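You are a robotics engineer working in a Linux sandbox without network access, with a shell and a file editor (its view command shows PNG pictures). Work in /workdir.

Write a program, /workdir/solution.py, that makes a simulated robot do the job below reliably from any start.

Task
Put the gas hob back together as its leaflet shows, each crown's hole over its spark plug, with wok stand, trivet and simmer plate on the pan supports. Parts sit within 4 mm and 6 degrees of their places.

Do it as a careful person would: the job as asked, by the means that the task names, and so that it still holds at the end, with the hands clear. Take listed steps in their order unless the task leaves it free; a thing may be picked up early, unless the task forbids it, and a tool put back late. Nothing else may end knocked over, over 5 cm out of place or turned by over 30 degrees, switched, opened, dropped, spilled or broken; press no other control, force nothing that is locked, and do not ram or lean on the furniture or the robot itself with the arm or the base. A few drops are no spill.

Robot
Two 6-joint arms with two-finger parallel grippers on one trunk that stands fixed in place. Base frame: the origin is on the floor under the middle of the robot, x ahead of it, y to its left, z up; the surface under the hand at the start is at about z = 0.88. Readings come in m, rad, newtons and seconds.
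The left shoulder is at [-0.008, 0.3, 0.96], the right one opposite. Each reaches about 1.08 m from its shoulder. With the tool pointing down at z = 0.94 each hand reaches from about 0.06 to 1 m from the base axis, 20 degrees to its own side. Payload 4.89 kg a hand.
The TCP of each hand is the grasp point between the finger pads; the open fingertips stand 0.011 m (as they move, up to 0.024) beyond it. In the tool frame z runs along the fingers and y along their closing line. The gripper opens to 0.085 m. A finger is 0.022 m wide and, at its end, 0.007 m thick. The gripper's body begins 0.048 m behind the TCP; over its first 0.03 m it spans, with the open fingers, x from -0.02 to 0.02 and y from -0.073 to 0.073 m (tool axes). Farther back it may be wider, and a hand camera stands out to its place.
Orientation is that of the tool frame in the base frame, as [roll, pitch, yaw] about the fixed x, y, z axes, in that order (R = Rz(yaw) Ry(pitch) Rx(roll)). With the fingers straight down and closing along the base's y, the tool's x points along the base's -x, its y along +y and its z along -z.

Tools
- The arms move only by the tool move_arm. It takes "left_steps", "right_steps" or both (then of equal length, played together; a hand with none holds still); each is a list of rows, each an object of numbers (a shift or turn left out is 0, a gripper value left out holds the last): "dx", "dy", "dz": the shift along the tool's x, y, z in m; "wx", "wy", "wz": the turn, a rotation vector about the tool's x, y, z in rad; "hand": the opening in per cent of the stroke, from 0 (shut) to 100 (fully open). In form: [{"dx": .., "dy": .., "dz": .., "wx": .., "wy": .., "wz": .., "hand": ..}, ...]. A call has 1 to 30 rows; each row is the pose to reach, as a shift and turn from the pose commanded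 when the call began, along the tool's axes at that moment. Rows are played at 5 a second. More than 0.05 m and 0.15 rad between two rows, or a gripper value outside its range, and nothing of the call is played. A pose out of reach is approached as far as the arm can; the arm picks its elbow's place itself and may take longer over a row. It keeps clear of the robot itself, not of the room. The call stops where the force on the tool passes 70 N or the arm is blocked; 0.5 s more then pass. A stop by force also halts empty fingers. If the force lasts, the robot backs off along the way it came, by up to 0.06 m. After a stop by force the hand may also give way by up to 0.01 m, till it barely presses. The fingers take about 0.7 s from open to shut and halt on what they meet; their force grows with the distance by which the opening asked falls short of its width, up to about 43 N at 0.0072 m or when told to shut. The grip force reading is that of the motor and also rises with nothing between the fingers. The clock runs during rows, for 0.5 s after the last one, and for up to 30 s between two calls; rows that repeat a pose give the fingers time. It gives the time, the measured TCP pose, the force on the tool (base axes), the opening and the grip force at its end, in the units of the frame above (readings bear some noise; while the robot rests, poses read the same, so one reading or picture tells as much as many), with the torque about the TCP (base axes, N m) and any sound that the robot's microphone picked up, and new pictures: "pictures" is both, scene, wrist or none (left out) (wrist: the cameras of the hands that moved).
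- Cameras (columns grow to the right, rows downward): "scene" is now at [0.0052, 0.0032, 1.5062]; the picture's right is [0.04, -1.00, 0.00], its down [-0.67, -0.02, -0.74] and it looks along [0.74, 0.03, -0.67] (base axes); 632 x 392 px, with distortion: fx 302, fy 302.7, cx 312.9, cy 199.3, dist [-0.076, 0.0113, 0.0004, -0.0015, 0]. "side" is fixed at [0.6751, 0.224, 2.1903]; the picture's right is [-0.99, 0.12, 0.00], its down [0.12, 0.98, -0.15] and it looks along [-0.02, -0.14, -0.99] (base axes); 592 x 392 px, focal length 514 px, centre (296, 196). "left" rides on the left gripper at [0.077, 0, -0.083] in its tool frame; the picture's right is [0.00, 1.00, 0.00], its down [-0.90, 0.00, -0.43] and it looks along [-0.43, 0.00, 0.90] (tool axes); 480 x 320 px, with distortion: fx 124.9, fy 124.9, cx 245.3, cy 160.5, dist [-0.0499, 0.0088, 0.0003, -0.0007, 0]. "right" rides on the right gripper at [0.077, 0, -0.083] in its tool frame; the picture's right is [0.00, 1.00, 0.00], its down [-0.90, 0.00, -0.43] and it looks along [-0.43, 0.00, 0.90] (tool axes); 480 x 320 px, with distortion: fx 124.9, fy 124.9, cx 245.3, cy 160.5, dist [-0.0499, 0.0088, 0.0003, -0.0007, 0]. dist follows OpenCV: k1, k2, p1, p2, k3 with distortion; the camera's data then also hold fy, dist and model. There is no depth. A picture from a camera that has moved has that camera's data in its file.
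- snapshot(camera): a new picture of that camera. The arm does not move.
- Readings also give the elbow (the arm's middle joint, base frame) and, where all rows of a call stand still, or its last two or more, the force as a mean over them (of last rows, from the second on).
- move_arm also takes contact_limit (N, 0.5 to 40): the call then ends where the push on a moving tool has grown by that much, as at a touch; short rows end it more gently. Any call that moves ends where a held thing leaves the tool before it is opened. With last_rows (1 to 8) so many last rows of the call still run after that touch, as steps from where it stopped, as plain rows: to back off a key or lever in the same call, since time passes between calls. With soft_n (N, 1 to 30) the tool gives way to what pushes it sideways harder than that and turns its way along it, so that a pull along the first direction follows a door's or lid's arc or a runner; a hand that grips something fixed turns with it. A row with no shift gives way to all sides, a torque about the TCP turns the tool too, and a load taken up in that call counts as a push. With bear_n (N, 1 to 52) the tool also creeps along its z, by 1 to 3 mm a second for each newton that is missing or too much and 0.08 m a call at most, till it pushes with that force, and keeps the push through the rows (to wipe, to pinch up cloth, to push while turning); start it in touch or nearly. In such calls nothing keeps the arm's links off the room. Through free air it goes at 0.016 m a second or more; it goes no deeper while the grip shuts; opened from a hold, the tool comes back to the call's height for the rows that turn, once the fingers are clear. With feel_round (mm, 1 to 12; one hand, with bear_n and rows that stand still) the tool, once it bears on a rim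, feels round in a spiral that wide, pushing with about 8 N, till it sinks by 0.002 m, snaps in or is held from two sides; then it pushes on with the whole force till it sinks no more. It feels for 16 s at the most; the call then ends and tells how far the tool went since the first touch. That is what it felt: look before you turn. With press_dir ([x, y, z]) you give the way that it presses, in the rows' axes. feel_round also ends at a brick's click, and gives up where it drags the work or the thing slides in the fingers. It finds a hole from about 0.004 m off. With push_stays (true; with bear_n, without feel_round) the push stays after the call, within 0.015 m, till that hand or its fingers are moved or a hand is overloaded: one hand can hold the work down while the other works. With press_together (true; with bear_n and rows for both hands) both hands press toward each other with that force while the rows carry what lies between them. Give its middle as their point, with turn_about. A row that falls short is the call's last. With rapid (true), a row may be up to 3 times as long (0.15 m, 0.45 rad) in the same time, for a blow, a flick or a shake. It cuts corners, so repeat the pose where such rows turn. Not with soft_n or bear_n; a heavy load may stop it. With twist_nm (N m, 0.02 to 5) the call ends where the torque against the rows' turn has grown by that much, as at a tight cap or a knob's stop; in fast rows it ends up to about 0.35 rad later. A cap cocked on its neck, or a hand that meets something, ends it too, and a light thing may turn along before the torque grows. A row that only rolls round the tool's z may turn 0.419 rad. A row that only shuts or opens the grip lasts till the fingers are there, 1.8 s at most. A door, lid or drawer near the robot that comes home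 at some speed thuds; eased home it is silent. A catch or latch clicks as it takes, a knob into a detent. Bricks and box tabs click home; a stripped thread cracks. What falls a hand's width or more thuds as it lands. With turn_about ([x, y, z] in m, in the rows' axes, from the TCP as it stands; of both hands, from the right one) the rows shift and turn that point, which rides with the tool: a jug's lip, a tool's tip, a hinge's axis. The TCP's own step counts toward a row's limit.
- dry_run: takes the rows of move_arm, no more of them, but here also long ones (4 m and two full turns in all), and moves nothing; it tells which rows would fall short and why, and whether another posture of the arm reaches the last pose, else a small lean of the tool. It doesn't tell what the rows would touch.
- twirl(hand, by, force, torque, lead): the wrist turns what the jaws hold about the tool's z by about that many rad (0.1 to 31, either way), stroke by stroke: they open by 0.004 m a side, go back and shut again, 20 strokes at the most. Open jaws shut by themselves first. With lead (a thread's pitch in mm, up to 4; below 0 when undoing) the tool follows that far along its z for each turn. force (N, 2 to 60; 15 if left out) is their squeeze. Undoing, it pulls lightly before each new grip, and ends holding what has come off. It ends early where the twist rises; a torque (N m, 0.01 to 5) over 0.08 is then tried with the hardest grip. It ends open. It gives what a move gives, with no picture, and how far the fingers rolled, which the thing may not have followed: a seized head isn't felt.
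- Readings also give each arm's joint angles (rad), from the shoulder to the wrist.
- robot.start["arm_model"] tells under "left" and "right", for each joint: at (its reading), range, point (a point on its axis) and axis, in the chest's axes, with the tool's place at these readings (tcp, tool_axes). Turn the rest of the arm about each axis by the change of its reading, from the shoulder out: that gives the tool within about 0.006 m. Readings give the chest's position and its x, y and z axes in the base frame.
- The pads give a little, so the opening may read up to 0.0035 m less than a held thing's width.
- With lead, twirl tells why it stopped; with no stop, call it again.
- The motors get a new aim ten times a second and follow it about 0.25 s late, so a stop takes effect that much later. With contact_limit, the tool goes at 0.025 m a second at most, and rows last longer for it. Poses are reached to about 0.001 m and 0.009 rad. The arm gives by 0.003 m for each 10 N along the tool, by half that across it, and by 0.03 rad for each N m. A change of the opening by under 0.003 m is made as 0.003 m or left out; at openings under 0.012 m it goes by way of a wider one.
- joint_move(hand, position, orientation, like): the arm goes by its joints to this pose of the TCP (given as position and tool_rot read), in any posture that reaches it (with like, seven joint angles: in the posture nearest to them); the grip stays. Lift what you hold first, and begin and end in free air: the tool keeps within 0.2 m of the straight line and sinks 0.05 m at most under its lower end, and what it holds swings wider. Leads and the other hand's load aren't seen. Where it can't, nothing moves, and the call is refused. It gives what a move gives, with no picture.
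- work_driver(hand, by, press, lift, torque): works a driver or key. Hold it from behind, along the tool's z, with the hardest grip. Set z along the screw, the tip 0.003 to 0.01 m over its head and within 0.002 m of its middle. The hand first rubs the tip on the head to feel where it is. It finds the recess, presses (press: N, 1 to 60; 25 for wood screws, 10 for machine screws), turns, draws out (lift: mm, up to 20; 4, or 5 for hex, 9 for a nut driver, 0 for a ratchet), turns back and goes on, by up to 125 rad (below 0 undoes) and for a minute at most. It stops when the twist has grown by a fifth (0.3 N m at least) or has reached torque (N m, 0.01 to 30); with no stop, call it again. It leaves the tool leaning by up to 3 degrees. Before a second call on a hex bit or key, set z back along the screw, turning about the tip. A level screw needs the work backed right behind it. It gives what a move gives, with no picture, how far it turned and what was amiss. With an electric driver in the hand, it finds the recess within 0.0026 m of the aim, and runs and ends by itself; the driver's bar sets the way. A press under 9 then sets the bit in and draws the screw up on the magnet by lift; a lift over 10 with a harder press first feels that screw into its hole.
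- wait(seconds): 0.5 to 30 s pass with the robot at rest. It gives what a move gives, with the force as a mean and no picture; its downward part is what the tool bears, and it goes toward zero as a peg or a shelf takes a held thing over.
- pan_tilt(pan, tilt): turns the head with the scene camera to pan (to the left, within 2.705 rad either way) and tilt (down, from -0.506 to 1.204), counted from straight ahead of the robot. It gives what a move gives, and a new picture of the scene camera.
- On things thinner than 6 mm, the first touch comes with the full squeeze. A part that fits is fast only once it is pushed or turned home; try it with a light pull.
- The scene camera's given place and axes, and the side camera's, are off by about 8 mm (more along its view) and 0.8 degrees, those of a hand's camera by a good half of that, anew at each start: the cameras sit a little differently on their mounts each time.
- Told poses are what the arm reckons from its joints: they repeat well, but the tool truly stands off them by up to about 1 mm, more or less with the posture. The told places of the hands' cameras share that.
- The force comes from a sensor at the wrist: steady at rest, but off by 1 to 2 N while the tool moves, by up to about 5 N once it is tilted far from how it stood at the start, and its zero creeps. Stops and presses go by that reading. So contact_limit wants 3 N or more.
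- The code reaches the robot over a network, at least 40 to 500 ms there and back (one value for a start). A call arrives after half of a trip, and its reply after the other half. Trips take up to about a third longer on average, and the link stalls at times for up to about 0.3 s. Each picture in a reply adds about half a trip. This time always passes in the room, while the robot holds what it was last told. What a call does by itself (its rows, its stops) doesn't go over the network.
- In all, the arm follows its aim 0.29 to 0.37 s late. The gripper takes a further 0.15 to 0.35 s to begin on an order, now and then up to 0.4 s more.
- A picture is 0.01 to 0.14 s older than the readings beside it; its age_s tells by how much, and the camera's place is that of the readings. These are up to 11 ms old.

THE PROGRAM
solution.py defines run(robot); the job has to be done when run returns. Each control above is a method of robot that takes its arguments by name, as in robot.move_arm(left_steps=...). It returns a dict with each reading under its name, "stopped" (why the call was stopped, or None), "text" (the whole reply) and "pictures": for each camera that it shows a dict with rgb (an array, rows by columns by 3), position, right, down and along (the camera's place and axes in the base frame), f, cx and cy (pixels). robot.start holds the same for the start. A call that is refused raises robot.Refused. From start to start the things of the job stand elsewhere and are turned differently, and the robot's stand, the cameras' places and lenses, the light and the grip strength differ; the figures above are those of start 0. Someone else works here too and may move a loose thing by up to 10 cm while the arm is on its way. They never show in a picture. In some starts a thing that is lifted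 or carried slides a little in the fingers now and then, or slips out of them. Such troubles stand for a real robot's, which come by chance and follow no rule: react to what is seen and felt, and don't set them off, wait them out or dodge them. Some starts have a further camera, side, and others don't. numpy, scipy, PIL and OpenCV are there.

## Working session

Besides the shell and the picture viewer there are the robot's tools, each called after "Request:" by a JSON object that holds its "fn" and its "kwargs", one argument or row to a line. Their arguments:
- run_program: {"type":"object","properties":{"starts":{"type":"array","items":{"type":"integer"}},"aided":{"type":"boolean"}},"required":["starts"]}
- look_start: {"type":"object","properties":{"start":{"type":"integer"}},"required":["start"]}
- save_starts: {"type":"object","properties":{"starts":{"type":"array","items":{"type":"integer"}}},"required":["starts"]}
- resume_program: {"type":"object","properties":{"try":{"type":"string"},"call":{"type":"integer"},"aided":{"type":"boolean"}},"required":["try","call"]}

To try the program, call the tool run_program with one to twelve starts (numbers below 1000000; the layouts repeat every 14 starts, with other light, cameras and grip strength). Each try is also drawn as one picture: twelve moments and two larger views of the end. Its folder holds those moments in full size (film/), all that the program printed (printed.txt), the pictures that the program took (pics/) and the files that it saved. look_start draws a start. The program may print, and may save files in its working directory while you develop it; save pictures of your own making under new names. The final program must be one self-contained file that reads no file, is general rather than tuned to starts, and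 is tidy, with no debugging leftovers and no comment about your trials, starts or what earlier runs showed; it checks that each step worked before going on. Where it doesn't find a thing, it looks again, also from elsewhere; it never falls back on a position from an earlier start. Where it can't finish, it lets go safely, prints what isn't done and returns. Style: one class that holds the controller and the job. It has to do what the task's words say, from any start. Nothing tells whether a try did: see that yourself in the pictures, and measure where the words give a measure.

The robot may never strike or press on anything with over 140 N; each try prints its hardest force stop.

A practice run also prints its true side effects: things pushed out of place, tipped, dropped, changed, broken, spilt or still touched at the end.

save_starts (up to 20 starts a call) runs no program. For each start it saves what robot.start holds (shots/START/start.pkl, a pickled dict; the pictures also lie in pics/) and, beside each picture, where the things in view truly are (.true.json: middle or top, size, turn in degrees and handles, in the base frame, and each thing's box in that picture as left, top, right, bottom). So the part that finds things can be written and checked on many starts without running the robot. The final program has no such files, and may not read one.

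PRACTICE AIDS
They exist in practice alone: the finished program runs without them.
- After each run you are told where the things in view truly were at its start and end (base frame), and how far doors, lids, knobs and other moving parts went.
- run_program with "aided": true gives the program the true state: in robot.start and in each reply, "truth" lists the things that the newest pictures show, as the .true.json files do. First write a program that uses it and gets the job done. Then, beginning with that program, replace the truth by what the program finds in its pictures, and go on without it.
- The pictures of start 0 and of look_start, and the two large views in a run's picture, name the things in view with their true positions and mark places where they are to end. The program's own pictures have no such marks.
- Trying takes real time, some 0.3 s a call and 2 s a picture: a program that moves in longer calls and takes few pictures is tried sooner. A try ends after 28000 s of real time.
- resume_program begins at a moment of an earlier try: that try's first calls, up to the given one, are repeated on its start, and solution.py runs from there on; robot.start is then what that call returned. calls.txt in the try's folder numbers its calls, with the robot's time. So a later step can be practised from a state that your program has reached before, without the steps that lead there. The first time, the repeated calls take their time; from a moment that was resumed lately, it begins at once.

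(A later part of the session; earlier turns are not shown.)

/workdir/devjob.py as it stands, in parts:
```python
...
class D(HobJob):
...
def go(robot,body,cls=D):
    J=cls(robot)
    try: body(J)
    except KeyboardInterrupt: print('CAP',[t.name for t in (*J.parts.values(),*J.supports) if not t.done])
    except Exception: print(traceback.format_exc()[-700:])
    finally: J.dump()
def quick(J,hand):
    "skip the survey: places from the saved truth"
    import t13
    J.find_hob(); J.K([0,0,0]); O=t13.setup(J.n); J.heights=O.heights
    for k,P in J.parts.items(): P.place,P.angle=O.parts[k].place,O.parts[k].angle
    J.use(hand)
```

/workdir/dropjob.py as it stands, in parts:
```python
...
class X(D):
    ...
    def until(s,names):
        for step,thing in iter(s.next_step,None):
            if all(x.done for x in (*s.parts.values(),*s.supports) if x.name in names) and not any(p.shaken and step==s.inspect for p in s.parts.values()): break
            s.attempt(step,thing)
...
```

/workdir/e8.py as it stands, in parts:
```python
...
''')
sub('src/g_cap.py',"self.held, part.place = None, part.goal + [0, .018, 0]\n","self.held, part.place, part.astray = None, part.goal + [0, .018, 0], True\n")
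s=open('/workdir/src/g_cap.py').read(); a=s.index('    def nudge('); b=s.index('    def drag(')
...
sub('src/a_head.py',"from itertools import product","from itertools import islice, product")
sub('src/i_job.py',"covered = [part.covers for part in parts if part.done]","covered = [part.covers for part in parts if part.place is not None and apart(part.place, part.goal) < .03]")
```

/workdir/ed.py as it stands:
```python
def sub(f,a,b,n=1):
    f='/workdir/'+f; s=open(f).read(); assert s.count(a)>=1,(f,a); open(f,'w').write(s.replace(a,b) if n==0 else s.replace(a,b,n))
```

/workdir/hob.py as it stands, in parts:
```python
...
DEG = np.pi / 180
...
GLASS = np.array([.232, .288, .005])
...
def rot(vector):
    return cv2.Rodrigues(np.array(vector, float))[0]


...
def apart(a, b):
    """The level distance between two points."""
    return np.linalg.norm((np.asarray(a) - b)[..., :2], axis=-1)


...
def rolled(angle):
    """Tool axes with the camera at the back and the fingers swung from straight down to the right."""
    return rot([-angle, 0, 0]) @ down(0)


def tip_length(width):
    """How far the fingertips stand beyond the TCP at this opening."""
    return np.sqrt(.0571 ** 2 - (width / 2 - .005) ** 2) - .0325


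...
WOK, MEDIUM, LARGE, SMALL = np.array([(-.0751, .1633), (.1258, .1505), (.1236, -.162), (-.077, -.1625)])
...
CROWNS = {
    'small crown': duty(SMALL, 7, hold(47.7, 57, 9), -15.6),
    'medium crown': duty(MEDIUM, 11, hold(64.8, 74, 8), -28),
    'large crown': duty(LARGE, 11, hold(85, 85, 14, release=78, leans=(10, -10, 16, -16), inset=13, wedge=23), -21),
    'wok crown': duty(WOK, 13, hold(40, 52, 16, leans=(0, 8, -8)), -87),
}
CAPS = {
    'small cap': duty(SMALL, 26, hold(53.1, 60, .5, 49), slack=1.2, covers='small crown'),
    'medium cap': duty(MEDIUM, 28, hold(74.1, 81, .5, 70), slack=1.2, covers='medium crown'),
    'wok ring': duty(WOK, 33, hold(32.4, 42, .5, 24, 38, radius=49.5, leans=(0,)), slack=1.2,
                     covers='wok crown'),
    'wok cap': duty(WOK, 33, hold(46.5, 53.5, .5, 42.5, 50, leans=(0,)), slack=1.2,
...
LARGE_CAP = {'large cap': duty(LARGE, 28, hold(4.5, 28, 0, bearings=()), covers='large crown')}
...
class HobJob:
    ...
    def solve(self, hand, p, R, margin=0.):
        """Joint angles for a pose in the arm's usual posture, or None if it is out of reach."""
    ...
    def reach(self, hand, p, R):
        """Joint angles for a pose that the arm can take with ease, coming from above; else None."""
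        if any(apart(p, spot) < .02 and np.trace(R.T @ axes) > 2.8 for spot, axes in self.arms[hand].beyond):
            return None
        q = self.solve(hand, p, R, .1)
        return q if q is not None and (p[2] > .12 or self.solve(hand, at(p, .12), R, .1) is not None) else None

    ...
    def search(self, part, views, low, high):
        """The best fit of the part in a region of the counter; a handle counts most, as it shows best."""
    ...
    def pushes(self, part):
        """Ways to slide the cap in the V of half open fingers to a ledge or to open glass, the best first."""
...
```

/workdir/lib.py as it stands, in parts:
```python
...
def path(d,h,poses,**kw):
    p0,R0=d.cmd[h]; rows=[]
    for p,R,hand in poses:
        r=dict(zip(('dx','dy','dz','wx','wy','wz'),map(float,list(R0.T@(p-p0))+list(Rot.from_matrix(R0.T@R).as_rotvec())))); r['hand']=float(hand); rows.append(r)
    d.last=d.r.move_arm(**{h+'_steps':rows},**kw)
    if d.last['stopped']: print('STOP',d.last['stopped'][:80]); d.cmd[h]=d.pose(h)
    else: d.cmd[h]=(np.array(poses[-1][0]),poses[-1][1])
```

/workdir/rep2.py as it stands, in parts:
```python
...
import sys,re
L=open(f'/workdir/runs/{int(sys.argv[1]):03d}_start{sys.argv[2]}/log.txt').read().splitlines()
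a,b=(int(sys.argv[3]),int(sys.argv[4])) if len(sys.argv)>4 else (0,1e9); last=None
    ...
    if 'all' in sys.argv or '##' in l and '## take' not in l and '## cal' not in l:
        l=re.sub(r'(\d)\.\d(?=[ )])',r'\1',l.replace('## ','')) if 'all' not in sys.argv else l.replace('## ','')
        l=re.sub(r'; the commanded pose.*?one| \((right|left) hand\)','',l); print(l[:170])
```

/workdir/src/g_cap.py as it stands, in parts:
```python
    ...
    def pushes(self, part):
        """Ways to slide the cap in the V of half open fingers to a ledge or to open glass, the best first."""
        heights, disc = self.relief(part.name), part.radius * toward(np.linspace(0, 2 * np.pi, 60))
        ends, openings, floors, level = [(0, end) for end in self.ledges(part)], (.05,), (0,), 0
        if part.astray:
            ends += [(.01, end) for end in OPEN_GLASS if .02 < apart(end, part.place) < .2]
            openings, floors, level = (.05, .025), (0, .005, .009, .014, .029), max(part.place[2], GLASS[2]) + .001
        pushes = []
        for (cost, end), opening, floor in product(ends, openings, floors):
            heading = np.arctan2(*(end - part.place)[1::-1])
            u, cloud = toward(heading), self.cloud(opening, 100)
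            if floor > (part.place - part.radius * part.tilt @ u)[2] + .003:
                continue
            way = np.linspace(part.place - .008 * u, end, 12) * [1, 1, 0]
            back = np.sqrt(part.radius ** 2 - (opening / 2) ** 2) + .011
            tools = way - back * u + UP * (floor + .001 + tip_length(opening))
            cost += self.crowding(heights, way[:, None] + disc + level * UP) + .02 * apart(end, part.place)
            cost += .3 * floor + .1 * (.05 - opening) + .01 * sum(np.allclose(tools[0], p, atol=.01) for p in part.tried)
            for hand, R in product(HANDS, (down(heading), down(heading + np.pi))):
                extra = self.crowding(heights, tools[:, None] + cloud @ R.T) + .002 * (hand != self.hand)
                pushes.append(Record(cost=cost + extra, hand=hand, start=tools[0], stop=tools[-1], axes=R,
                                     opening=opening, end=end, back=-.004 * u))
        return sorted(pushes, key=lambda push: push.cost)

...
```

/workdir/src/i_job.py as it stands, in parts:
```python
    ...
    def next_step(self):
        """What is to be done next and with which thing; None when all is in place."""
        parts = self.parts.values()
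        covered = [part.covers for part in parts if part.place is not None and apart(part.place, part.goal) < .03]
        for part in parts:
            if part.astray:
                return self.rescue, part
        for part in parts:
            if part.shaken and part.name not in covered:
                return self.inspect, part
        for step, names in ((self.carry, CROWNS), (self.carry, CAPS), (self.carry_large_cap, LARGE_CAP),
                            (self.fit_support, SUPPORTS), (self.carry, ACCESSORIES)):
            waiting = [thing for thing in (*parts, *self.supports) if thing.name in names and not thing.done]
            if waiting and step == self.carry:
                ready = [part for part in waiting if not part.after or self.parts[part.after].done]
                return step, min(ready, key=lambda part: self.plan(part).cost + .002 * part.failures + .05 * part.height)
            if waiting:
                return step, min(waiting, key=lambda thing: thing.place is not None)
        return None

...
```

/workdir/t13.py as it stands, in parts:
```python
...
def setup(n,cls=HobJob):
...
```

```bash
cd /workdir && python - <<'E'
from ed import sub
sub('src/i_job.py',"""        parts = self.parts.values()
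        covered =""","""        if self.held:
            return self.carry_large_cap, self.held
        parts = self.parts.values()
        covered =""")
E
python build.py; cat > t83.py <<'E'
from t13 import *
for n in (0,2,9):
    J=setup(n); J.hand='right'
    for k in {**CROWNS,**CAPS}: J.parts[k].place=J.parts[k].goal
    P=J.parts['large cap']; piv=np.array([LARGE[0],LARGE[1]+.066,.005]); tip=np.array([0,.014,tip_length(.028)]); ok=[]
    for s in np.linspace(0,100,6)*DEG:
        R=rolled(np.interp(s,[15*DEG,95*DEG],[12.5*DEG,-40*DEG])); p=piv+.096*np.array([0,np.cos(s),np.sin(s)])-R@tip
        ok.append(next((m for m in (.3,.2,.1,0) if J.solve('right',p,R,m) is not None),None))
    for a in (-13,20,50):
        R=rolled(a*DEG); ok.append(next((m for m in (.3,.2,.1,0) if J.solve('right',piv-R@[0,0,.099],R,m) is not None),None))
    print(n,ok)
    if n==2: continue
    for c,t in (((7,338,0),None),((10,300,5),(-3,0)),((15,275,5),(0,0)),((22,245,7),(0,3)),((38,200,11),(0,3)),((40,160,12),(0,3)),((45,115,9),(0,0)),((50,75,5),(0,0)),((80,0,5),(0,0)),((100,-60,7),(-2,0)),((115,-100,17),(-14,0)),((120,-125,22),(-10,0))):
        P.place=np.array(c)/1e3; P.astray=t is not None; P.tilt=rot(np.r_[t or (0,0),0]*DEG); t0=time.time()
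        for push in J.pushes(P):
            if all(J.reach(push.hand,p,push.axes) is not None for p in (push.start,push.stop)): break
        print('  ',c,push.hand,f'{push.cost*1e3:.1f}',push.opening,(push.start*1e3-[0,0,1e3*tip_length(push.opening)]).round(),(push.end*1e3).round(),f'{time.time()-t0:.1f}s')
E
python t83.py
```

```text
0 [0.3, 0.3, 0.3, 0.3, 0.3, 0.3, 0.3, 0.3, 0.3]
   (7, 338, 0) right 0.1 0.05 [-54. 328.   1.] [ 10. 338.   0.] 0.4s
   (10, 300, 5) right 2.3 0.05 [ 32. 242.   6.] [ -5. 338.   0.] 0.5s
   (15, 275, 5) right 2.8 0.05 [ 34. 216.   6.] [ -5. 338.   0.] 0.5s
   (22, 245, 7) right 36.5 0.025 [ 31. 179.   6.] [ 10. 338.   0.] 0.5s
   (38, 200, 11) right 28.6 0.05 [ 24. 140.  15.] [ 70. 338.   0.] 0.6s
   (40, 160, 12) right 11.7 0.025 [40. 93.  6.] [ 40. 338.   0.] 0.7s
   (45, 115, 9) right 26.0 0.05 [ 18. 170.  10.] [124. -46.   5.] 0.4s
   (50, 75, 5) right 5.7 0.05 [ 18. 128.   6.] [124. -46.   5.] 0.4s
   (80, 0, 5) right 2.8 0.05 [37. 45.  6.] [124. -46.   5.] 0.4s
   (100, -60, 7) right 29.5 0.05 [156. -86.  10.] [-30.   0.   5.] 0.4s
   (115, -100, 17) right 85.1 0.05 [ 152. -149.   30.] [40.  0.  5.] 0.4s
   (120, -125, 22) right 111.5 0.05 [ 167. -165.   30.] [-30.   0.   5.] 0.4s
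2 [0.3, 0.3, 0.3, 0.3, 0.3, 0.3, 0.3, 0.3, 0.3]
9 [0.3, 0.3, 0.3, 0.3, 0.3, 0.3, 0.3, 0.3, 0.3]
   (7, 338, 0) right 0.1 0.05 [-54. 328.   1.] [ 10. 338.   0.] 0.3s
   (10, 300, 5) right 2.3 0.05 [ 32. 242.   6.] [ -5. 338.   0.] 0.5s
   (15, 275, 5) right 2.8 0.05 [ 34. 216.   6.] [ -5. 338.   0.] 0.5s
   (22, 245, 7) right 36.5 0.025 [ 31. 179.   6.] [ 10. 338.   0.] 0.5s
   (38, 200, 11) right 28.6 0.05 [ 24. 140.  15.] [ 70. 338.   0.] 0.5s
   (40, 160, 12) right 11.7 0.025 [40. 93.  6.] [ 40. 338.   0.] 0.6s
   (45, 115, 9) right 26.0 0.05 [ 18. 170.  10.] [124. -46.   5.] 0.3s
   (50, 75, 5) right 5.7 0.05 [ 18. 128.   6.] [124. -46.   5.] 0.3s
   (80, 0, 5) right 2.8 0.05 [37. 45.  6.] [124. -46.   5.] 0.3s
   (100, -60, 7) right 29.5 0.05 [156. -86.  10.] [-30.   0.   5.] 0.3s
   (115, -100, 17) right 85.1 0.05 [ 152. -149.   30.] [40.  0.  5.] 0.3s
   (120, -125, 22) right 111.5 0.05 [ 167. -165.   30.] [-30.   0.   5.] 0.3s
```

```bash
cd /workdir && python - <<'E'
from ed import sub
sub('src/g_cap.py',"""            if floor > (part.place - part.radius * part.tilt @ u)[2] + .003:
                continue
""","""            if floor > (part.place - part.radius * part.tilt @ u)[2] + .003:
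                continue
            if floor > GLASS[2]:
                cost, end = cost + .01, part.place + u * min(apart(end, part.place), .045)
""")
E
python build.py; cat > capjob.py <<'E'
"harness: lets the large cap go on purpose, to practise its recovery"
from dropjob import *
class C(X):
    cap=1500
    def __init__(s,robot):
        super().__init__(robot); s.cheat=False; k=s.num%10
        s.spots=[[.44,.33,.22],[.40,.28,.12],[.36,.24,.07],[.47,.31,.17],[.42,.26,.05]][k%5]; s.spots=[d+s.rng.uniform(-.015,.015) for d in s.spots]
        if k>4: s.spots=s.spots[::-1]
    def upend(s,hand,part):
        far=part.place[1]>.2; c=[d for d in s.spots if far or d<.08]
        s.drop=None
        if c: s.spots.remove(c[0]); s.drop=c[0]
        return super().upend(hand,part)
    def nudge(s,hand,part): s.drop=None; return super().nudge(hand,part)
    def play(s,hand,poses,width=None,pressing=False,**o):
        if s.drop and s.held:
            P=s.held; d=[apart(p+R@[0,0,.052],P.goal) for p,R in poses]
            if min(d)<s.drop:
                k=int(np.argmax(np.array(d)<s.drop)); s.drop=None; s.robot.cut=(k,.014)
                o.pop('pictures',0); D.play(s,hand,poses[:k+3],width,pressing,**o); s.fell=True; raise RuntimeError('TEST drop')
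        return D.play(s,hand,poses,width,pressing,**o)
def body(J):
    quick(J,'right' if J.num%14 in (9,12) else 'left'); J.until({**CAPS,**LARGE_CAP})
def run(robot): go(robot,body,C)
E
cat > solution.py <<'E'
import sys; sys.path.insert(0,'/workdir')
from capjob import run
E
python -c "import capjob"
```

```text
(no output)
```

Request:
{"fn": "run_program", "kwargs": {
  "starts": [200,201,202,203,204,205,206,207],
  "aided": true
}}

```text
start 200: the program ran to its end; ended at 1571 s after 472 calls; force stops 0; side effects: none; picture: runs/053_start200/film.png
truly, at the start (base frame, m): medium burner crown middle [0.887, 0.215, 0.889], turned 175.0 degrees; medium burner cap middle [0.809, 0.038, 0.882], turned -90.0 degrees; wok burner crown middle [0.673, 0.347, 0.891], turned -90.0 degrees; wok centre cap middle [0.557, 0.308, 0.882], turned 149.0 degrees; wok burner ring middle [0.605, 0.082, 0.883], turned -93.0 degrees; large burner crown middle [0.795, 0.193, 0.889], turned -153.0 degrees; large burner cap middle [0.738, 0.087, 0.882], turned -90.0 degrees; small burner crown middle [0.544, 0.223, 0.89], turned 8.0 degrees; small burner cap middle [0.839, 0.098, 0.882], turned -90.0 degrees; left pan support middle [1.031, -0.18, 1.077], turned -89.0 degrees; right pan support middle [1.031, -0.461, 1.078], turned -90.0 degrees; wok stand middle [0.407, 0.341, 0.901], turned -84.0 degrees; brass trivet middle [0.453, 0.117, 0.888], turned -77.0 degrees; simmer plate middle [0.359, 0.192, 0.89], turned 132.0 degrees; hood fan switch middle [0.614, -0.226, 1.609], slid to 0.0 (shut 0.0, open 0.028); medium burner knob middle [0.533, -0.29, 0.896], turned to 0.0 degrees (shut 0.0, open 270.0)
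truly, at the end (base frame, m): medium burner crown middle [0.856, -0.139, 0.9], turned -27.0 degrees; medium burner cap middle [0.855, -0.141, 0.91], turned -88.0 degrees; wok burner crown middle [0.657, -0.127, 0.904], turned -89.0 degrees; wok centre cap middle [0.657, -0.127, 0.916], turned 148.0 degrees; wok burner ring middle [0.657, -0.128, 0.916], turned -95.0 degrees; large burner crown middle [0.854, -0.452, 0.9], turned -22.0 degrees; large burner cap middle [0.802, -0.039, 0.888], turned -96.0 degrees; small burner crown middle [0.654, -0.452, 0.897], turned -16.0 degrees; small burner cap middle [0.654, -0.452, 0.908], turned -90.0 degrees; left pan support middle [1.031, -0.18, 1.077], turned -89.0 degrees; right pan support middle [1.031, -0.461, 1.078], turned -90.0 degrees; wok stand middle [0.407, 0.341, 0.901], turned -84.0 degrees; brass trivet middle [0.453, 0.117, 0.888], turned -77.0 degrees; simmer plate middle [0.359, 0.192, 0.89], turned 132.0 degrees; top pan unit pan drawer middle [0.725, -0.256, 0.756], slid to 0.0 (shut 0.0, open 0.475); dark wooden spoon middle [0.952, 0.063, 0.99], turned -163.0 degrees
truly, parts that move: hood fan switch slides from 0 (shut) to 28 (open) mm: 0 at the start, 0 to 0 on the way, 0 at the end; medium burner knob turns from 0 (shut) to 270 (open) degrees: 0 at the start, 0 to 0 on the way, 0 at the end; large burner knob turns from 0 (shut) to 270 (open) degrees: 0 at the start, 0 to 0 on the way, 0 at the end; small burner knob turns from 0 (shut) to 270 (open) degrees: 0 at the start, 0 to 0 on the way, 0 at the end; wok burner knob turns from 0 (shut) to 270 (open) degrees: 0 at the start, 0 to 0 on the way, 0 at the end; top pan unit pan drawer slides from 0 (shut) to 475 (open) mm: 0 at the start,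 0 to 0 on the way, 0 at the end
CAP ['large cap', 'trivet', 'simmer plate', 'wok stand', 'left pan support', 'right pan support']

start 201: the program ran to its end; ended at 1557 s after 499 calls; force stops 0; side effects: none; picture: runs/053_start201/film.png
truly, at the start (base frame, m): medium burner crown middle [0.918, 0.26, 0.889], turned 97.0 degrees; medium burner cap middle [0.809, 0.088, 0.882], turned -90.0 degrees; wok burner crown middle [0.651, 0.408, 0.891], turned -82.0 degrees; wok centre cap middle [0.613, 0.21, 0.882], turned -90.0 degrees; wok burner ring middle [0.615, 0.122, 0.883], turned -90.0 degrees; large burner crown middle [0.795, 0.243, 0.889], turned -153.0 degrees; large burner cap middle [0.738, 0.137, 0.882], turned -90.0 degrees; small burner crown middle [0.545, 0.292, 0.89], turned -4.0 degrees; small burner cap middle [0.839, 0.148, 0.882], turned -90.0 degrees; left pan support middle [1.031, -0.13, 1.077], turned -89.0 degrees; right pan support middle [1.031, -0.411, 1.078], turned -90.0 degrees; wok stand middle [0.477, 0.415, 0.901], turned -88.0 degrees; brass trivet middle [0.46, 0.176, 0.888], turned -78.0 degrees; simmer plate middle [0.367, 0.281, 0.89], turned 146.0 degrees
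truly, at the end (base frame, m): medium burner crown middle [0.856, -0.091, 0.9], turned -27.0 degrees; medium burner cap middle [0.856, -0.093, 0.91], turned -106.0 degrees; wok burner crown middle [0.655, -0.075, 0.904], turned -88.0 degrees; wok centre cap middle [0.655, -0.075, 0.916], turned -90.0 degrees; wok burner ring middle [0.654, -0.075, 0.916], turned -89.0 degrees; large burner crown middle [0.853, -0.401, 0.9], turned -21.0 degrees; large burner cap middle [0.914, -0.032, 0.891], turned -55.0 degrees; small burner crown middle [0.654, -0.402, 0.897], turned -15.0 degrees; small burner cap middle [0.654, -0.402, 0.908], turned -90.0 degrees; left pan support middle [1.031, -0.13, 1.077], turned -89.0 degrees; right pan support middle [1.031, -0.411, 1.078], turned -90.0 degrees; wok stand middle [0.477, 0.415, 0.901], turned -88.0 degrees; brass trivet middle [0.46, 0.176, 0.888], turned -78.0 degrees; simmer plate middle [0.394, 0.296, 0.89], turned 146.0 degrees; dark wooden spoon middle [0.952, 0.113, 0.99], turned -163.0 degrees; old wooden spoon middle [0.967, 0.112, 1.007], turned -155.0 degrees
truly, parts that move: large burner knob turns from 0 (shut) to 270 (open) degrees: 0 at the start, 0 to 0 on the way, 0 at the end; small burner knob turns from 0 (shut) to 270 (open) degrees: 0 at the start, 0 to 0 on the way, 0 at the end; medium burner knob turns from 0 (shut) to 270 (open) degrees: 0 at the start, 0 to 0 on the way, 0 at the end; wok burner knob turns from 0 (shut) to 270 (open) degrees: 0 at the start, 0 to 0 on the way, 0 at the end; top pan unit pan drawer slides from 0 (shut) to 475 (open) mm: 0 at the start, 0 to 0 on the way, 0 at the end
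name; s.note('CARRY',part.name,part.place*1e3 if part.place is not None else ''); r=super().attempt(step,part); s.dump(); return r
                                                                                                   ~~~~~~~~~~~~~~~^^^^^^^^^^^
  File "/workdir/hob.py", line 1626, in attempt
    return step(thing)
  File "/workdir/hob.py", line 1299, in rescue
    self.carry_large_cap(part, view)
    ~~~~~~~~~~~~~~~~~~~~^^^^^^^^^^^^
  File "/workdir/hob.py", line 1432, in carry_large_cap
    self.slide(part)
    ~~~~~~~~~~^^^^^^
  File "/workdir/hob.py", line 1346, in slide
    raise RuntimeError(f'no arm can get at the {part.name}')
RuntimeError: no arm can get at the large cap

start 202: the program ran to its end; ended at 1662 s after 521 calls; force stops 0; side effects: none; picture: runs/053_start202/film.png
truly, at the start (base frame, m): medium burner crown middle [0.918, 0.237, 0.889], turned -117.0 degrees; medium burner cap middle [0.809, 0.038, 0.882], turned -90.0 degrees; wok burner crown middle [0.673, 0.347, 0.891], turned -90.0 degrees; wok centre cap middle [0.613, 0.16, 0.882], turned -90.0 degrees; wok burner ring middle [0.615, 0.072, 0.883], turned -90.0 degrees; large burner crown middle [0.795, 0.193, 0.889], turned -153.0 degrees; large burner cap middle [0.738, 0.087, 0.882], turned -90.0 degrees; small burner crown middle [0.544, 0.208, 0.89], turned 4.0 degrees; small burner cap middle [0.839, 0.098, 0.882], turned -90.0 degrees; left pan support middle [1.031, -0.18, 1.077], turned -89.0 degrees; right pan support middle [1.031, -0.461, 1.078], turned -90.0 degrees; wok stand middle [0.377, 0.352, 0.901], turned -83.0 degrees; brass trivet middle [0.451, 0.118, 0.888], turned -91.0 degrees; simmer plate middle [0.376, 0.21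, 0.89], turned 150.0 degrees; soap bar middle [0.66, 0.243, 0.893], turned -36.0 degrees; medium burner knob middle [0.533, -0.29, 0.896], turned to 0.0 degrees (shut 0.0, open 270.0)
truly, at the end (base frame, m): medium burner crown middle [0.856, -0.14, 0.9], turned -28.0 degrees; medium burner cap middle [0.856, -0.139, 0.91], turned -90.0 degrees; wok burner crown middle [0.655, -0.125, 0.904], turned -88.0 degrees; wok centre cap middle [0.655, -0.125, 0.915], turned -90.0 degrees; wok burner ring middle [0.654, -0.125, 0.916], turned -90.0 degrees; large burner crown middle [0.855, -0.453, 0.9], turned -21.0 degrees; large burner cap middle [0.773, -0.169, 0.895], turned 83.0 degrees; small burner crown middle [0.653, -0.452, 0.897], turned -16.0 degrees; small burner cap middle [0.654, -0.453, 0.908], turned -90.0 degrees; left pan support middle [1.031, -0.18, 1.077], turned -89.0 degrees; right pan support middle [1.031, -0.461, 1.078], turned -90.0 degrees; wok stand middle [0.377, 0.352, 0.901], turned -83.0 degrees; brass trivet middle [0.481, 0.125, 0.888], turned -93.0 degrees; simmer plate middle [0.376, 0.21, 0.89], turned 150.0 degrees; medium burner knob middle [0.533, -0.29, 0.896], turned to 0.0 degrees (shut 0.0, open 270.0); wok burner knob middle [0.533, -0.35, 0.896], turned to 0.0 degrees (shut 0.0, open 270.0)
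truly, parts that move: medium burner knob turns from 0 (shut) to 270 (open) degrees: 0 at the start, 0 to 0 on the way, 0 at the end; large burner knob turns from 0 (shut) to 270 (open) degrees: 0 at the start, 0 to 0 on the way, 0 at the end; small burner knob turns from 0 (shut) to 270 (open) degrees: 0 at the start, 0 to 0 on the way, 0 at the end; wok burner knob turns from 0 (shut) to 270 (open) degrees: 0 at the start, 0 to 0 on the way, 0 at the end; top pan unit pan drawer slides from 0 (shut) to 475 (open) mm: 0 at the start, 0 to 0 on the way, 0 at the end
CAP ['large cap', 'trivet', 'simmer plate', 'wok stand', 'left pan support', 'right pan support']

start 203: the program ran to its end; ended at 962 s after 346 calls; force stops 0; side effects: none; picture: runs/053_start203/film.png
truly, at the start (base frame, m): medium burner crown middle [0.91, 0.279, 0.889], turned 3.0 degrees; medium burner cap middle [0.809, 0.088, 0.882], turned -90.0 degrees; wok burner crown middle [0.656, 0.42, 0.891], turned -95.0 degrees; wok centre cap middle [0.607, 0.211, 0.882], turned -92.0 degrees; wok burner ring middle [0.606, 0.122, 0.883], turned -92.0 degrees; large burner crown middle [0.795, 0.243, 0.889], turned -153.0 degrees; large burner cap middle [0.738, 0.137, 0.882], turned -90.0 degrees; small burner crown middle [0.552, 0.284, 0.89], turned -15.0 degrees; small burner cap middle [0.839, 0.148, 0.882], turned -90.0 degrees; left pan support middle [1.031, -0.13, 1.077], turned -89.0 degrees; right pan support middle [1.031, -0.411, 1.078], turned -90.0 degrees; wok stand middle [0.424, 0.396, 0.901], turned -91.0 degrees; brass trivet middle [0.438, 0.147, 0.888], turned -95.0 degrees; simmer plate middle [0.393, 0.259, 0.89], turned 160.0 degrees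; medium burner knob middle [0.533, -0.24, 0.896], turned to 0.0 degrees (shut 0.0, open 270.0); soap bar middle [0.66, 0.293, 0.893], turned -36.0 degrees
truly, at the end (base frame, m): medium burner crown middle [0.857, -0.09, 0.9], turned -30.0 degrees; medium burner cap middle [0.857, -0.09, 0.91], turned -90.0 degrees; wok burner crown middle [0.655, -0.078, 0.904], turned -88.0 degrees; wok centre cap middle [0.655, -0.078, 0.915], turned -92.0 degrees; wok burner ring middle [0.655, -0.078, 0.916], turned -91.0 degrees; large burner crown middle [0.854, -0.403, 0.9], turned -19.0 degrees; large burner cap middle [0.853, -0.402, 0.912], turned 85.0 degrees; small burner crown middle [0.653, -0.403, 0.897], turned -16.0 degrees; small burner cap middle [0.653, -0.403, 0.908], turned -90.0 degrees; left pan support middle [1.031, -0.13, 1.077], turned -89.0 degrees; right pan support middle [1.031, -0.411, 1.078], turned -90.0 degrees; wok stand middle [0.424, 0.396, 0.901], turned -91.0 degrees; brass trivet middle [0.438, 0.147, 0.888], turned -95.0 degrees; simmer plate middle [0.393, 0.259, 0.89], turned 160.0 degrees; top pan unit pan drawer middle [0.725, -0.206, 0.756], slid to 0.0 (shut 0.0, open 0.475); medium burner knob middle [0.533, -0.24, 0.896], turned to 0.0 degrees (shut 0.0, open 270.0)
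truly, parts that move: medium burner knob turns from 0 (shut) to 270 (open) degrees: 0 at the start, 0 to 0 on the way, 0 at the end; large burner knob turns from 0 (shut) to 270 (open) degrees: 0 at the start, 0 to 0 on the way, 0 at the end; small burner knob turns from 0 (shut) to 270 (open) degrees: 0 at the start, 0 to 0 on the way, 0 at the end; wok burner knob turns from 0 (shut) to 270 (open) degrees: 0 at the start, 0 to 0 on the way, 0 at the end; top pan unit pan drawer slides from 0 (shut) to 475 (open) mm: 0 at the start, 0 to 0 on the way, 0 at the end; gas cock turns from 90 (shut) to 0 (open) degrees: 90 at the start, 90 to 90 on the way, 90 at the end

start 204: the program ran to its end; ended at 1574 s after 517 calls; force stops 0; side effects: none; picture: runs/053_start204/film.png
truly, at the start (base frame, m): medium burner crown middle [0.921, 0.173, 0.889], turned 114.0 degrees; medium burner cap middle [0.809, -0.062, 0.882], turned -90.0 degrees; wok burner crown middle [0.672, 0.247, 0.891], turned -90.0 degrees; wok centre cap middle [0.541, 0.272, 0.882], turned -73.0 degrees; wok burner ring middle [0.608, -0.02, 0.883], turned -92.0 degrees; large burner crown middle [0.808, 0.095, 0.889], turned -162.0 degrees; large burner cap middle [0.738, -0.013, 0.882], turned -90.0 degrees; small burner crown middle [0.531, 0.151, 0.89], turned 0.0 degrees; small burner cap middle [0.839, -0.002, 0.882], turned -90.0 degrees; left pan support middle [1.031, -0.28, 1.077], turned -89.0 degrees; right pan support middle [1.031, -0.56, 1.078], turned -90.0 degrees; wok stand middle [0.406, 0.244, 0.901], turned -92.0 degrees; brass trivet middle [0.44, 0.002, 0.888], turned -91.0 degrees; simmer plate middle [0.369, 0.091, 0.89], turned 134.0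 degrees
truly, at the end (base frame, m): medium burner crown middle [0.856, -0.239, 0.9], turned -28.0 degrees; medium burner cap middle [0.856, -0.238, 0.91], turned -90.0 degrees; wok burner crown middle [0.657, -0.225, 0.904], turned -83.0 degrees; wok centre cap middle [0.657, -0.225, 0.915], turned -68.0 degrees; wok burner ring middle [0.657, -0.225, 0.916], turned -88.0 degrees; large burner crown middle [0.853, -0.552, 0.9], turned -18.0 degrees; large burner cap middle [0.793, -0.169, 0.89], turned -91.0 degrees; small burner crown middle [0.654, -0.553, 0.897], turned -16.0 degrees; small burner cap middle [0.654, -0.552, 0.908], turned -90.0 degrees; left pan support middle [1.031, -0.28, 1.077], turned -89.0 degrees; right pan support middle [1.031, -0.56, 1.078], turned -90.0 degrees; wok stand middle [0.406, 0.244, 0.901], turned -92.0 degrees; brass trivet middle [0.44, 0.002, 0.888], turned -91.0 degrees; simmer plate middle [0.369, 0.091, 0.89], turned 134.0 degrees; medium burner knob middle [0.533, -0.39, 0.896], turned to 0.0 degrees (shut 0.0, open 270.0); wok burner knob middle [0.533, -0.45, 0.896], turned to 0.0 degrees (shut 0.0, open 270.0)
truly, parts that move: large burner knob turns from 0 (shut) to 270 (open) degrees: 0 at the start, 0 to 0 on the way, 0 at the end; small burner knob turns from 0 (shut) to 270 (open) degrees: 0 at the start, 0 to 0 on the way, 0 at the end; medium burner knob turns from 0 (shut) to 270 (open) degrees: 0 at the start, 0 to 0 on the way, 0 at the end; wok burner knob turns from 0 (shut) to 270 (open) degrees: 0 at the start, 0 to 0 on the way, 0 at the end; top pan unit pan drawer slides from 0 (shut) to 475 (open) mm: 0 at the start, 0 to 0 on the way, 0 at the end; gas cock turns from 90 (shut) to 0 (open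) degrees: 90 at the start, 90 to 90 on the way, 90 at the end
CAP ['large cap', 'trivet', 'simmer plate', 'wok stand', 'left pan support', 'right pan support']

start 205: the program ran to its end; ended at 1663 s after 535 calls; force stops 1, the hardest at 105 N; side effects: none; picture: runs/053_start205/film.png
truly, at the start (base frame, m): medium burner crown middle [0.897, -0.476, 0.889], turned 47.0 degrees; medium burner cap middle [0.705, -0.51, 0.882], turned -135.0 degrees; wok burner crown middle [0.849, -0.168, 0.891], turned -136.0 degrees; wok centre cap middle [0.764, -0.09, 0.882], turned 25.0 degrees; wok burner ring middle [0.592, -0.349, 0.883], turned -135.0 degrees; large burner crown middle [0.808, -0.393, 0.889], turned 158.0 degrees; large burner cap middle [0.689, -0.425, 0.882], turned -135.0 degrees; small burner crown middle [0.658, -0.22, 0.89], turned -43.0 degrees; small burner cap middle [0.769, -0.488, 0.882], turned -135.0 degrees; left pan support middle [0.708, -0.821, 1.077], turned -134.0 degrees; right pan support middle [0.509, -1.019, 1.078], turned -135.0 degrees; wok stand middle [0.622, 0.031, 0.901], turned -136.0 degrees; brass trivet middle [0.518, -0.21, 0.888], turned -139.0 degrees; simmer plate middle [0.519, -0.093, 0.89], turned 108.0 degrees; hood fan switch middle [0.38, -0.558, 1.609], slid to 0.0 (shut 0.0, open 0.028); hood light switch middle [0.31, -0.629, 1.609], slid to 0.0 (shut 0.0, open 0.028)
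truly, at the end (base frame, m): medium burner crown middle [0.614, -0.668, 0.9], turned -72.0 degrees; medium burner cap middle [0.615, -0.666, 0.91], turned -133.0 degrees; wok burner crown middle [0.48, -0.517, 0.904], turned -133.0 degrees; wok centre cap middle [0.48, -0.518, 0.916], turned 24.0 degrees; wok burner ring middle [0.481, -0.517, 0.916], turned -135.0 degrees; large burner crown middle [0.39, -0.888, 0.9], turned -65.0 degrees; large burner cap middle [0.482, -0.797, 0.888], turned -97.0 degrees; small burner crown middle [0.249, -0.748, 0.897], turned -61.0 degrees; small burner cap middle [0.249, -0.747, 0.908], turned -135.0 degrees; left pan support middle [0.713, -0.852, 1.08], turned -131.0 degrees; right pan support middle [0.499, -1.031, 1.078], turned -137.0 degrees; wok stand middle [0.622, 0.031, 0.901], turned -136.0 degrees; brass trivet middle [0.518, -0.21, 0.888], turned -139.0 degrees; simmer plate middle [0.519, -0.093, 0.89], turned 108.0 degrees; dark wooden spoon middle [0.824, -0.594, 0.99], turned 152.0 degrees; glass jar middle [0.843, -0.576, 0.944], turned -135.0 degrees
truly, parts that move: hood fan switch slides from 0 (shut) to 28 (open) mm: 0 at the start, 0 to 0 on the way, 0 at the end; hood light switch slides from 0 (shut) to 28 (open) mm: 0 at the start, 0 to 0 on the way, 0 at the end; medium burner knob turns from 0 (shut) to 270 (open) degrees: 0 at the start, 0 to 0 on the way, 0 at the end; wok burner knob turns from 0 (shut) to 270 (open) degrees: 0 at the start, 0 to 0 on the way, 0 at the end; large burner knob turns from 0 (shut) to 270 (open) degrees: 0 at the start, 0 to 0 on the way, 0 at the end; small burner knob turns from 0 (shut) to 270 (open) degrees: 0 at the start, 0 to 0 on the way, 0 at the end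; top pan unit pan drawer slides from 0 (shut) to 475 (open) mm: 0 at the start, 0 to 0 on the way, 0 at the end; gas cock turns from 90 (shut) to 0 (open) degrees: 90 at the start, 90 to 90 on the way, 90 at the end
CAP ['large cap', 'trivet', 'simmer plate', 'wok stand', 'left pan support', 'right pan support']

start 206: the program ran to its end; ended at 1528 s after 469 calls; force stops 0; side effects: none; picture: runs/053_start206/film.png
truly, at the start (base frame, m): medium burner crown middle [0.918, 0.195, 0.889], turned 89.0 degrees; medium burner cap middle [0.809, 0.038, 0.882], turned -90.0 degrees; wok burner crown middle [0.673, 0.347, 0.891], turned -90.0 degrees; wok centre cap middle [0.529, 0.383, 0.882], turned 31.0 degrees; wok burner ring middle [0.609, 0.086, 0.883], turned -93.0 degrees; large burner crown middle [0.795, 0.193, 0.889], turned -153.0 degrees; large burner cap middle [0.738, 0.087, 0.882], turned -90.0 degrees; small burner crown middle [0.555, 0.237, 0.89], turned 25.0 degrees; small burner cap middle [0.839, 0.098, 0.882], turned -90.0 degrees; left pan support middle [1.031, -0.18, 1.077], turned -89.0 degrees; right pan support middle [1.031, -0.461, 1.078], turned -90.0 degrees; wok stand middle [0.38, 0.353, 0.901], turned -78.0 degrees; brass trivet middle [0.468, 0.101, 0.888], turned -99.0 degrees; simmer plate middle [0.392, 0.2, 0.89], turned 117.0 degrees
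truly, at the end (base frame, m): medium burner crown middle [0.858, -0.141, 0.9], turned -28.0 degrees; medium burner cap middle [0.857, -0.139, 0.91], turned -90.0 degrees; wok burner crown middle [0.655, -0.127, 0.904], turned -88.0 degrees; wok centre cap middle [0.655, -0.127, 0.915], turned 31.0 degrees; wok burner ring middle [0.656, -0.127, 0.916], turned -92.0 degrees; large burner crown middle [0.854, -0.452, 0.9], turned -20.0 degrees; large burner cap middle [0.852, -0.34, 0.89], turned 73.0 degrees; small burner crown middle [0.655, -0.452, 0.897], turned -15.0 degrees; small burner cap middle [0.655, -0.452, 0.908], turned -90.0 degrees; left pan support middle [1.031, -0.18, 1.077], turned -89.0 degrees; right pan support middle [1.031, -0.461, 1.078], turned -90.0 degrees; wok stand middle [0.38, 0.353, 0.901], turned -78.0 degrees; brass trivet middle [0.468, 0.101, 0.888], turned -99.0 degrees; simmer plate middle [0.392, 0.2, 0.89], turned 117.0 degrees; top pan unit pan drawer middle [0.725, -0.256, 0.756], slid to 0.0 (shut 0.0, open 0.475); medium burner knob middle [0.533, -0.29, 0.896], turned to 0.0 degrees (shut 0.0, open 270.0)
truly, parts that move: large burner knob turns from 0 (shut) to 270 (open) degrees: 0 at the start, 0 to 0 on the way, 0 at the end; small burner knob turns from 0 (shut) to 270 (open) degrees: 0 at the start, 0 to 0 on the way, 0 at the end; medium burner knob turns from 0 (shut) to 270 (open) degrees: 0 at the start, 0 to 0 on the way, 0 at the end; wok burner knob turns from 0 (shut) to 270 (open) degrees: 0 at the start, 0 to 0 on the way, 0 at the end; top pan unit pan drawer slides from 0 (shut) to 475 (open) mm: 0 at the start, 0 to 0 on the way, 0 at the end; gas cock turns from 90 (shut) to 0 (open) degrees: 90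 at the start, 90 to 90 on the way, 90 at the end; kettle switch turns from 0 (shut) to 14 (open) degrees: 0 at the start, 0 to 0 on the way, 0 at the end; kettle lid turns from 0 (shut) to 82 (open) degrees: -0 at the start, -0 to -0 on the way, -0 at the end
CAP ['large cap', 'trivet', 'simmer plate', 'wok stand', 'left pan support', 'right pan support']

start 207: the program ran to its end; ended at 1629 s after 480 calls; force stops 0; side effects: none; picture: runs/053_start207/film.png
truly, at the start (base frame, m): medium burner crown middle [0.911, 0.251, 0.889], turned -14.0 degrees; medium burner cap middle [0.809, 0.088, 0.882], turned -90.0 degrees; wok burner crown middle [0.664, 0.414, 0.891], turned -92.0 degrees; wok centre cap middle [0.541, 0.36, 0.882], turned -41.0 degrees; wok burner ring middle [0.587, 0.13, 0.883], turned -100.0 degrees; large burner crown middle [0.795, 0.243, 0.889], turned -153.0 degrees; large burner cap middle [0.738, 0.137, 0.882], turned -90.0 degrees; small burner crown middle [0.531, 0.285, 0.89], turned -3.0 degrees; small burner cap middle [0.839, 0.148, 0.882], turned -90.0 degrees; left pan support middle [1.031, -0.13, 1.077], turned -89.0 degrees; right pan support middle [1.031, -0.411, 1.078], turned -90.0 degrees; wok stand middle [0.41, 0.42, 0.901], turned -90.0 degrees; brass trivet middle [0.422, 0.19, 0.888], turned -55.0 degrees; simmer plate middle [0.358, 0.292, 0.89], turned 142.0 degrees; medium burner knob middle [0.533, -0.24, 0.896], turned to 0.0 degrees (shut 0.0, open 270.0); wok burner knob middle [0.533, -0.3, 0.896], turned to 0.0 degrees (shut 0.0, open 270.0)
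truly, at the end (base frame, m): medium burner crown middle [0.856, -0.09, 0.9], turned -28.0 degrees; medium burner cap middle [0.856, -0.089, 0.91], turned -90.0 degrees; wok burner crown middle [0.656, -0.077, 0.904], turned -87.0 degrees; wok centre cap middle [0.655, -0.077, 0.915], turned -41.0 degrees; wok burner ring middle [0.655, -0.077, 0.916], turned -99.0 degrees; large burner crown middle [0.853, -0.402, 0.9], turned -18.0 degrees; large burner cap middle [0.85, -0.309, 0.89], turned -118.0 degrees; small burner crown middle [0.653, -0.403, 0.897], turned -15.0 degrees; small burner cap middle [0.654, -0.403, 0.908], turned -91.0 degrees; left pan support middle [1.031, -0.13, 1.077], turned -89.0 degrees; right pan support middle [1.031, -0.411, 1.078], turned -90.0 degrees; wok stand middle [0.41, 0.42, 0.901], turned -90.0 degrees; brass trivet middle [0.422, 0.19, 0.888], turned -55.0 degrees; simmer plate middle [0.358, 0.292, 0.89], turned 142.0 degrees; medium burner knob middle [0.533, -0.24, 0.896], turned to 0.0 degrees (shut 0.0, open 270.0); wok burner knob middle [0.533, -0.3, 0.896], turned to 0.0 degrees (shut 0.0, open 270.0)
truly, parts that move: medium burner knob turns from 0 (shut) to 270 (open) degrees: 0 at the start, 0 to 0 on the way, 0 at the end; wok burner knob turns from 0 (shut) to 270 (open) degrees: 0 at the start, 0 to 0 on the way, 0 at the end; large burner knob turns from 0 (shut) to 270 (open) degrees: 0 at the start, 0 to 0 on the way, 0 at the end; small burner knob turns from 0 (shut) to 270 (open) degrees: 0 at the start, 0 to 0 on the way, 0 at the end; top pan unit pan drawer slides from 0 (shut) to 475 (open) mm: 0 at the start, 0 to 0 on the way, 0 at the end; gas cock turns from 90 (shut) to 0 (open) degrees: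 90 at the start, 90 to 90 on the way, 90 at the end; kettle switch turns from 0 (shut) to 14 (open) degrees: 0 at the start, 0 to 0 on the way, 0 at the end
CAP ['large cap', 'trivet', 'simmer plate', 'wok stand', 'left pan support', 'right pan support']
```

```bash
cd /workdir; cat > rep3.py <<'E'
"large cap events: rep3.py RUN START [n]"
import sys,re
L=open(f'/workdir/runs/{int(sys.argv[1]):03d}_start{sys.argv[2]}/log.txt').read().splitlines()
i=next(k for k,l in enumerate(L) if 'CARRY large cap' in l); n=0; out=[]
for l in L[i:]:
    if re.search(r'## (hunt|push|TROUBLE|check large|nudge)',l):
        l=re.sub(r'(\d)\.\d(?=[ )])',r'\1',l.replace('## ','')); l=re.sub(r' from \(.*?\)| y-?\d+(?= t)|; the comm.*?one|the large cap | \(-?\d+ -?\d+ 0\) -?[\d.]+(?= \|)','',l); out.append(l[:100])
print('\n'.join(out[:int(sys.argv[3]) if len(sys.argv)>3 else 30]))
E
for s in 200 201 202; do echo == $s; python rep3.py 53 $s 24; done
```

```text
== 200
655 push left 2.80 0.05 (25 435 22) (-5 338 0) | (7 377 2) t0
726 TROUBLE TEST drop | (28 223 46) t52
748 hunt 0.59 (70 250 5) (-0 0 0) 0.00 | (71 251 8) t0
748 push right 6.79 0.05 (111 203 27) (-5 338 0) | (71 251 8) t0
761 TROUBLE something is in the way of the fingers | (71 251 8) t0
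775 hunt 0.61 (71 251 5) (-2 0 0) 0.00 | (71 251 8) t0
775 push right 8.05 0.05 (124 220 27) (-80 338 0) | (71 251 8) t0
785 TROUBLE something is in the way of the fingers | (71 251 8) t0
804 hunt 0.49 (70 251 5) (-2 -1 0) 0.00 | (71 251 8) t0
804 push right 11.19 0.03 (122 208 30) (-35 338 0) | (71 251 8) t0
829 hunt 0.47 (70 251 5) (-1 -1 0) 0.00 | (71 251 8) t0
829 TROUBLE is not at a ledge | (71 251 8) t0
847 hunt 0.39 (70 250 5) (-1 -1 0) 0.00 | (71 251 8) t0
883 hunt 0.41 (-67 151 37) (9 -18 0) 0.00 | (71 251 8) t0
883 push right 184.04 0.05 (-103 201 27) (40 0 5) | (71 251 8) t0
895 TROUBLE something is in the way of the fingers | (71 251 8) t0
911 hunt 0.43 (-88 184 48) (19 9 0) 0.00 | (71 251 8) t0
911 push right 77.64 0.05 (-106 243 51) (-74 142 48) | (71 251 8) t0
939 hunt 0.41 (-88 163 21) (9 -13 0) 0.00 | (71 251 8) t0
939 TROUBLE is not at a ledge | (71 251 8) t0
957 hunt 0.37 (-149 231 27) (-9 18 0) 0.00 | (71 251 8) t0
988 hunt 0.40 (-56 167 43) (-9 -7 0) 0.00 | (71 251 8) t0
1001 hunt 0.30 (-71 199 40) (-11 0 0) 0.00 | (71 251 8) t0
1011 hunt 0.35 (-183 241 6) (-10 -8 0) 0.00 | (71 251 8) t0
== 201
590 push left 1.38 0.05 (59 409 22) (-50 338 0) | (7 377 2) t0
647 TROUBLE TEST drop | (184 207 22) t164
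660 hunt 0.41 (-92 185 32) (-17 16 0) 0.00 | (184 207 21) t164
660 push right 318.16 0.05 (-64 130 27) (-170 338 0) | (184 207 21) t164
671 TROUBLE something is in the way of the fingers | (184 207 21) t164
685 hunt 0.39 (-68 144 45) (16 4 0) 0.00 | (184 207 21) t164
717 hunt 0.36 (-185 239 4) (-8 -7 0) 0.00 | (184 207 21) t164
728 hunt 0.33 (-164 213 43) (1 -12 0) 0.00 | (184 207 21) t164
740 hunt 0.45 (-85 165 17) (7 -7 0) 0.00 | (184 207 21) t164
740 push right 400.41 0.05 (-58 110 27) (-170 338 0) | (184 207 21) t164
755 TROUBLE something is in the way of the fingers | (184 207 21) t164
769 hunt 0.40 (-63 146 47) (-5 -7 0) 0.00 | (184 207 21) t164
769 push right 76.15 0.05 (-33 92 51) (-85 185 47) | (184 207 21) t164
793 hunt 0.39 (-72 183 16) (-6 8 0) 0.00 | (184 207 21) t164
826 hunt 0.37 (-181 232 11) (16 -10 0) 0.00 | (184 207 21) t164
838 hunt 0.27 (-14 96 52) (-12 -4 0) 0.00 | (184 207 21) t164
850 hunt 0.35 (-35 157 46) (6 17 0) 0.00 | (184 207 21) t164
861 hunt 0.41 (-63 180 46) (-11 9 0) 0.00 | (184 207 21) t164
861 TROUBLE is not at a ledge | (184 207 21) t164
874 hunt 0.33 (-95 148 24) (18 7 0) 0.00 | (184 207 21) t164
899 hunt 0.39 (-84 143 42) (-12 23 0) 0.00 | (184 207 21) t164
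911 hunt 0.37 (-49 161 47) (17 0 0) 0.00 | (184 207 21) t164
923 hunt 0.42 (-70 190 50) (-13 -8 0) 0.00 | (184 207 21) t164
923 push right 74.06 0.05 (-83 250 51) (-61 146 50) | (184 207 21) t164
== 202
653 push left 2.80 0.05 (28 434 22) (-5 338 0) | (7 377 2) t0
721 TROUBLE TEST drop | (41 163 55) t91
733 hunt 0.30 (20 238 8) (-5 1 0) 0.00 | (42 121 15) t177
764 hunt 0.28 (21 249 41) (-28 7 0) 0.00 | (42 121 15) t177
776 hunt 0.28 (18 239 7) (-10 4 0) 0.00 | (42 121 15) t177
789 hunt 0.42 (-81 173 16) (-19 -5 0) 0.00 | (42 121 15) t177
789 push right 388.06 0.05 (-52 119 27) (-170 338 0) | (42 121 15) t177
805 TROUBLE something is in the way of the fingers | (42 121 15) t177
820 hunt 0.41 (-66 149 36) (-1 -7 0) 0.00 | (42 121 15) t177
820 push right 308.30 0.05 (-102 199 27) (40 0 5) | (42 121 15) t177
834 TROUBLE something is in the way of the fingers | (42 121 15) t177
849 hunt 0.39 (-78 178 41) (10 -2 0) 0.00 | (42 121 15) t177
878 hunt 0.40 (-94 159 41) (24 2 0) 0.00 | (42 121 15) t177
891 hunt 0.33 (-56 120 51) (10 -13 0) 0.00 | (42 121 15) t177
903 hunt 0.39 (42 122 12) (1 7 0) 0.00 | (42 121 15) t177
910 hunt 0.42 (-60 180 45) (-16 -18 0) 0.00 | (42 121 15) t177
910 push right 88.33 0.05 (-70 241 51) (-52 136 45) | (42 121 15) t177
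939 hunt 0.36 (-90 152 16) (-5 -11 0) 0.00 | (42 121 15) t177
969 hunt 0.37 (-89 155 35) (-13 -6 0) 0.00 | (42 121 15) t177
982 hunt 0.37 (-86 151 47) (-23 -7 0) 0.00 | (42 121 15) t177
995 hunt 0.38 (42 122 13) (0 5 0) 0.00 | (42 121 15) t177
1008 hunt 0.27 (15 239 8) (-9 -13 0) 0.00 | (42 121 15) t177
1008 TROUBLE is not at a ledge | (42 121 15) t177
1026 hunt 0.31 (114 152 24) (-20 -2 0) 0.00 | (42 121 15) t177
```

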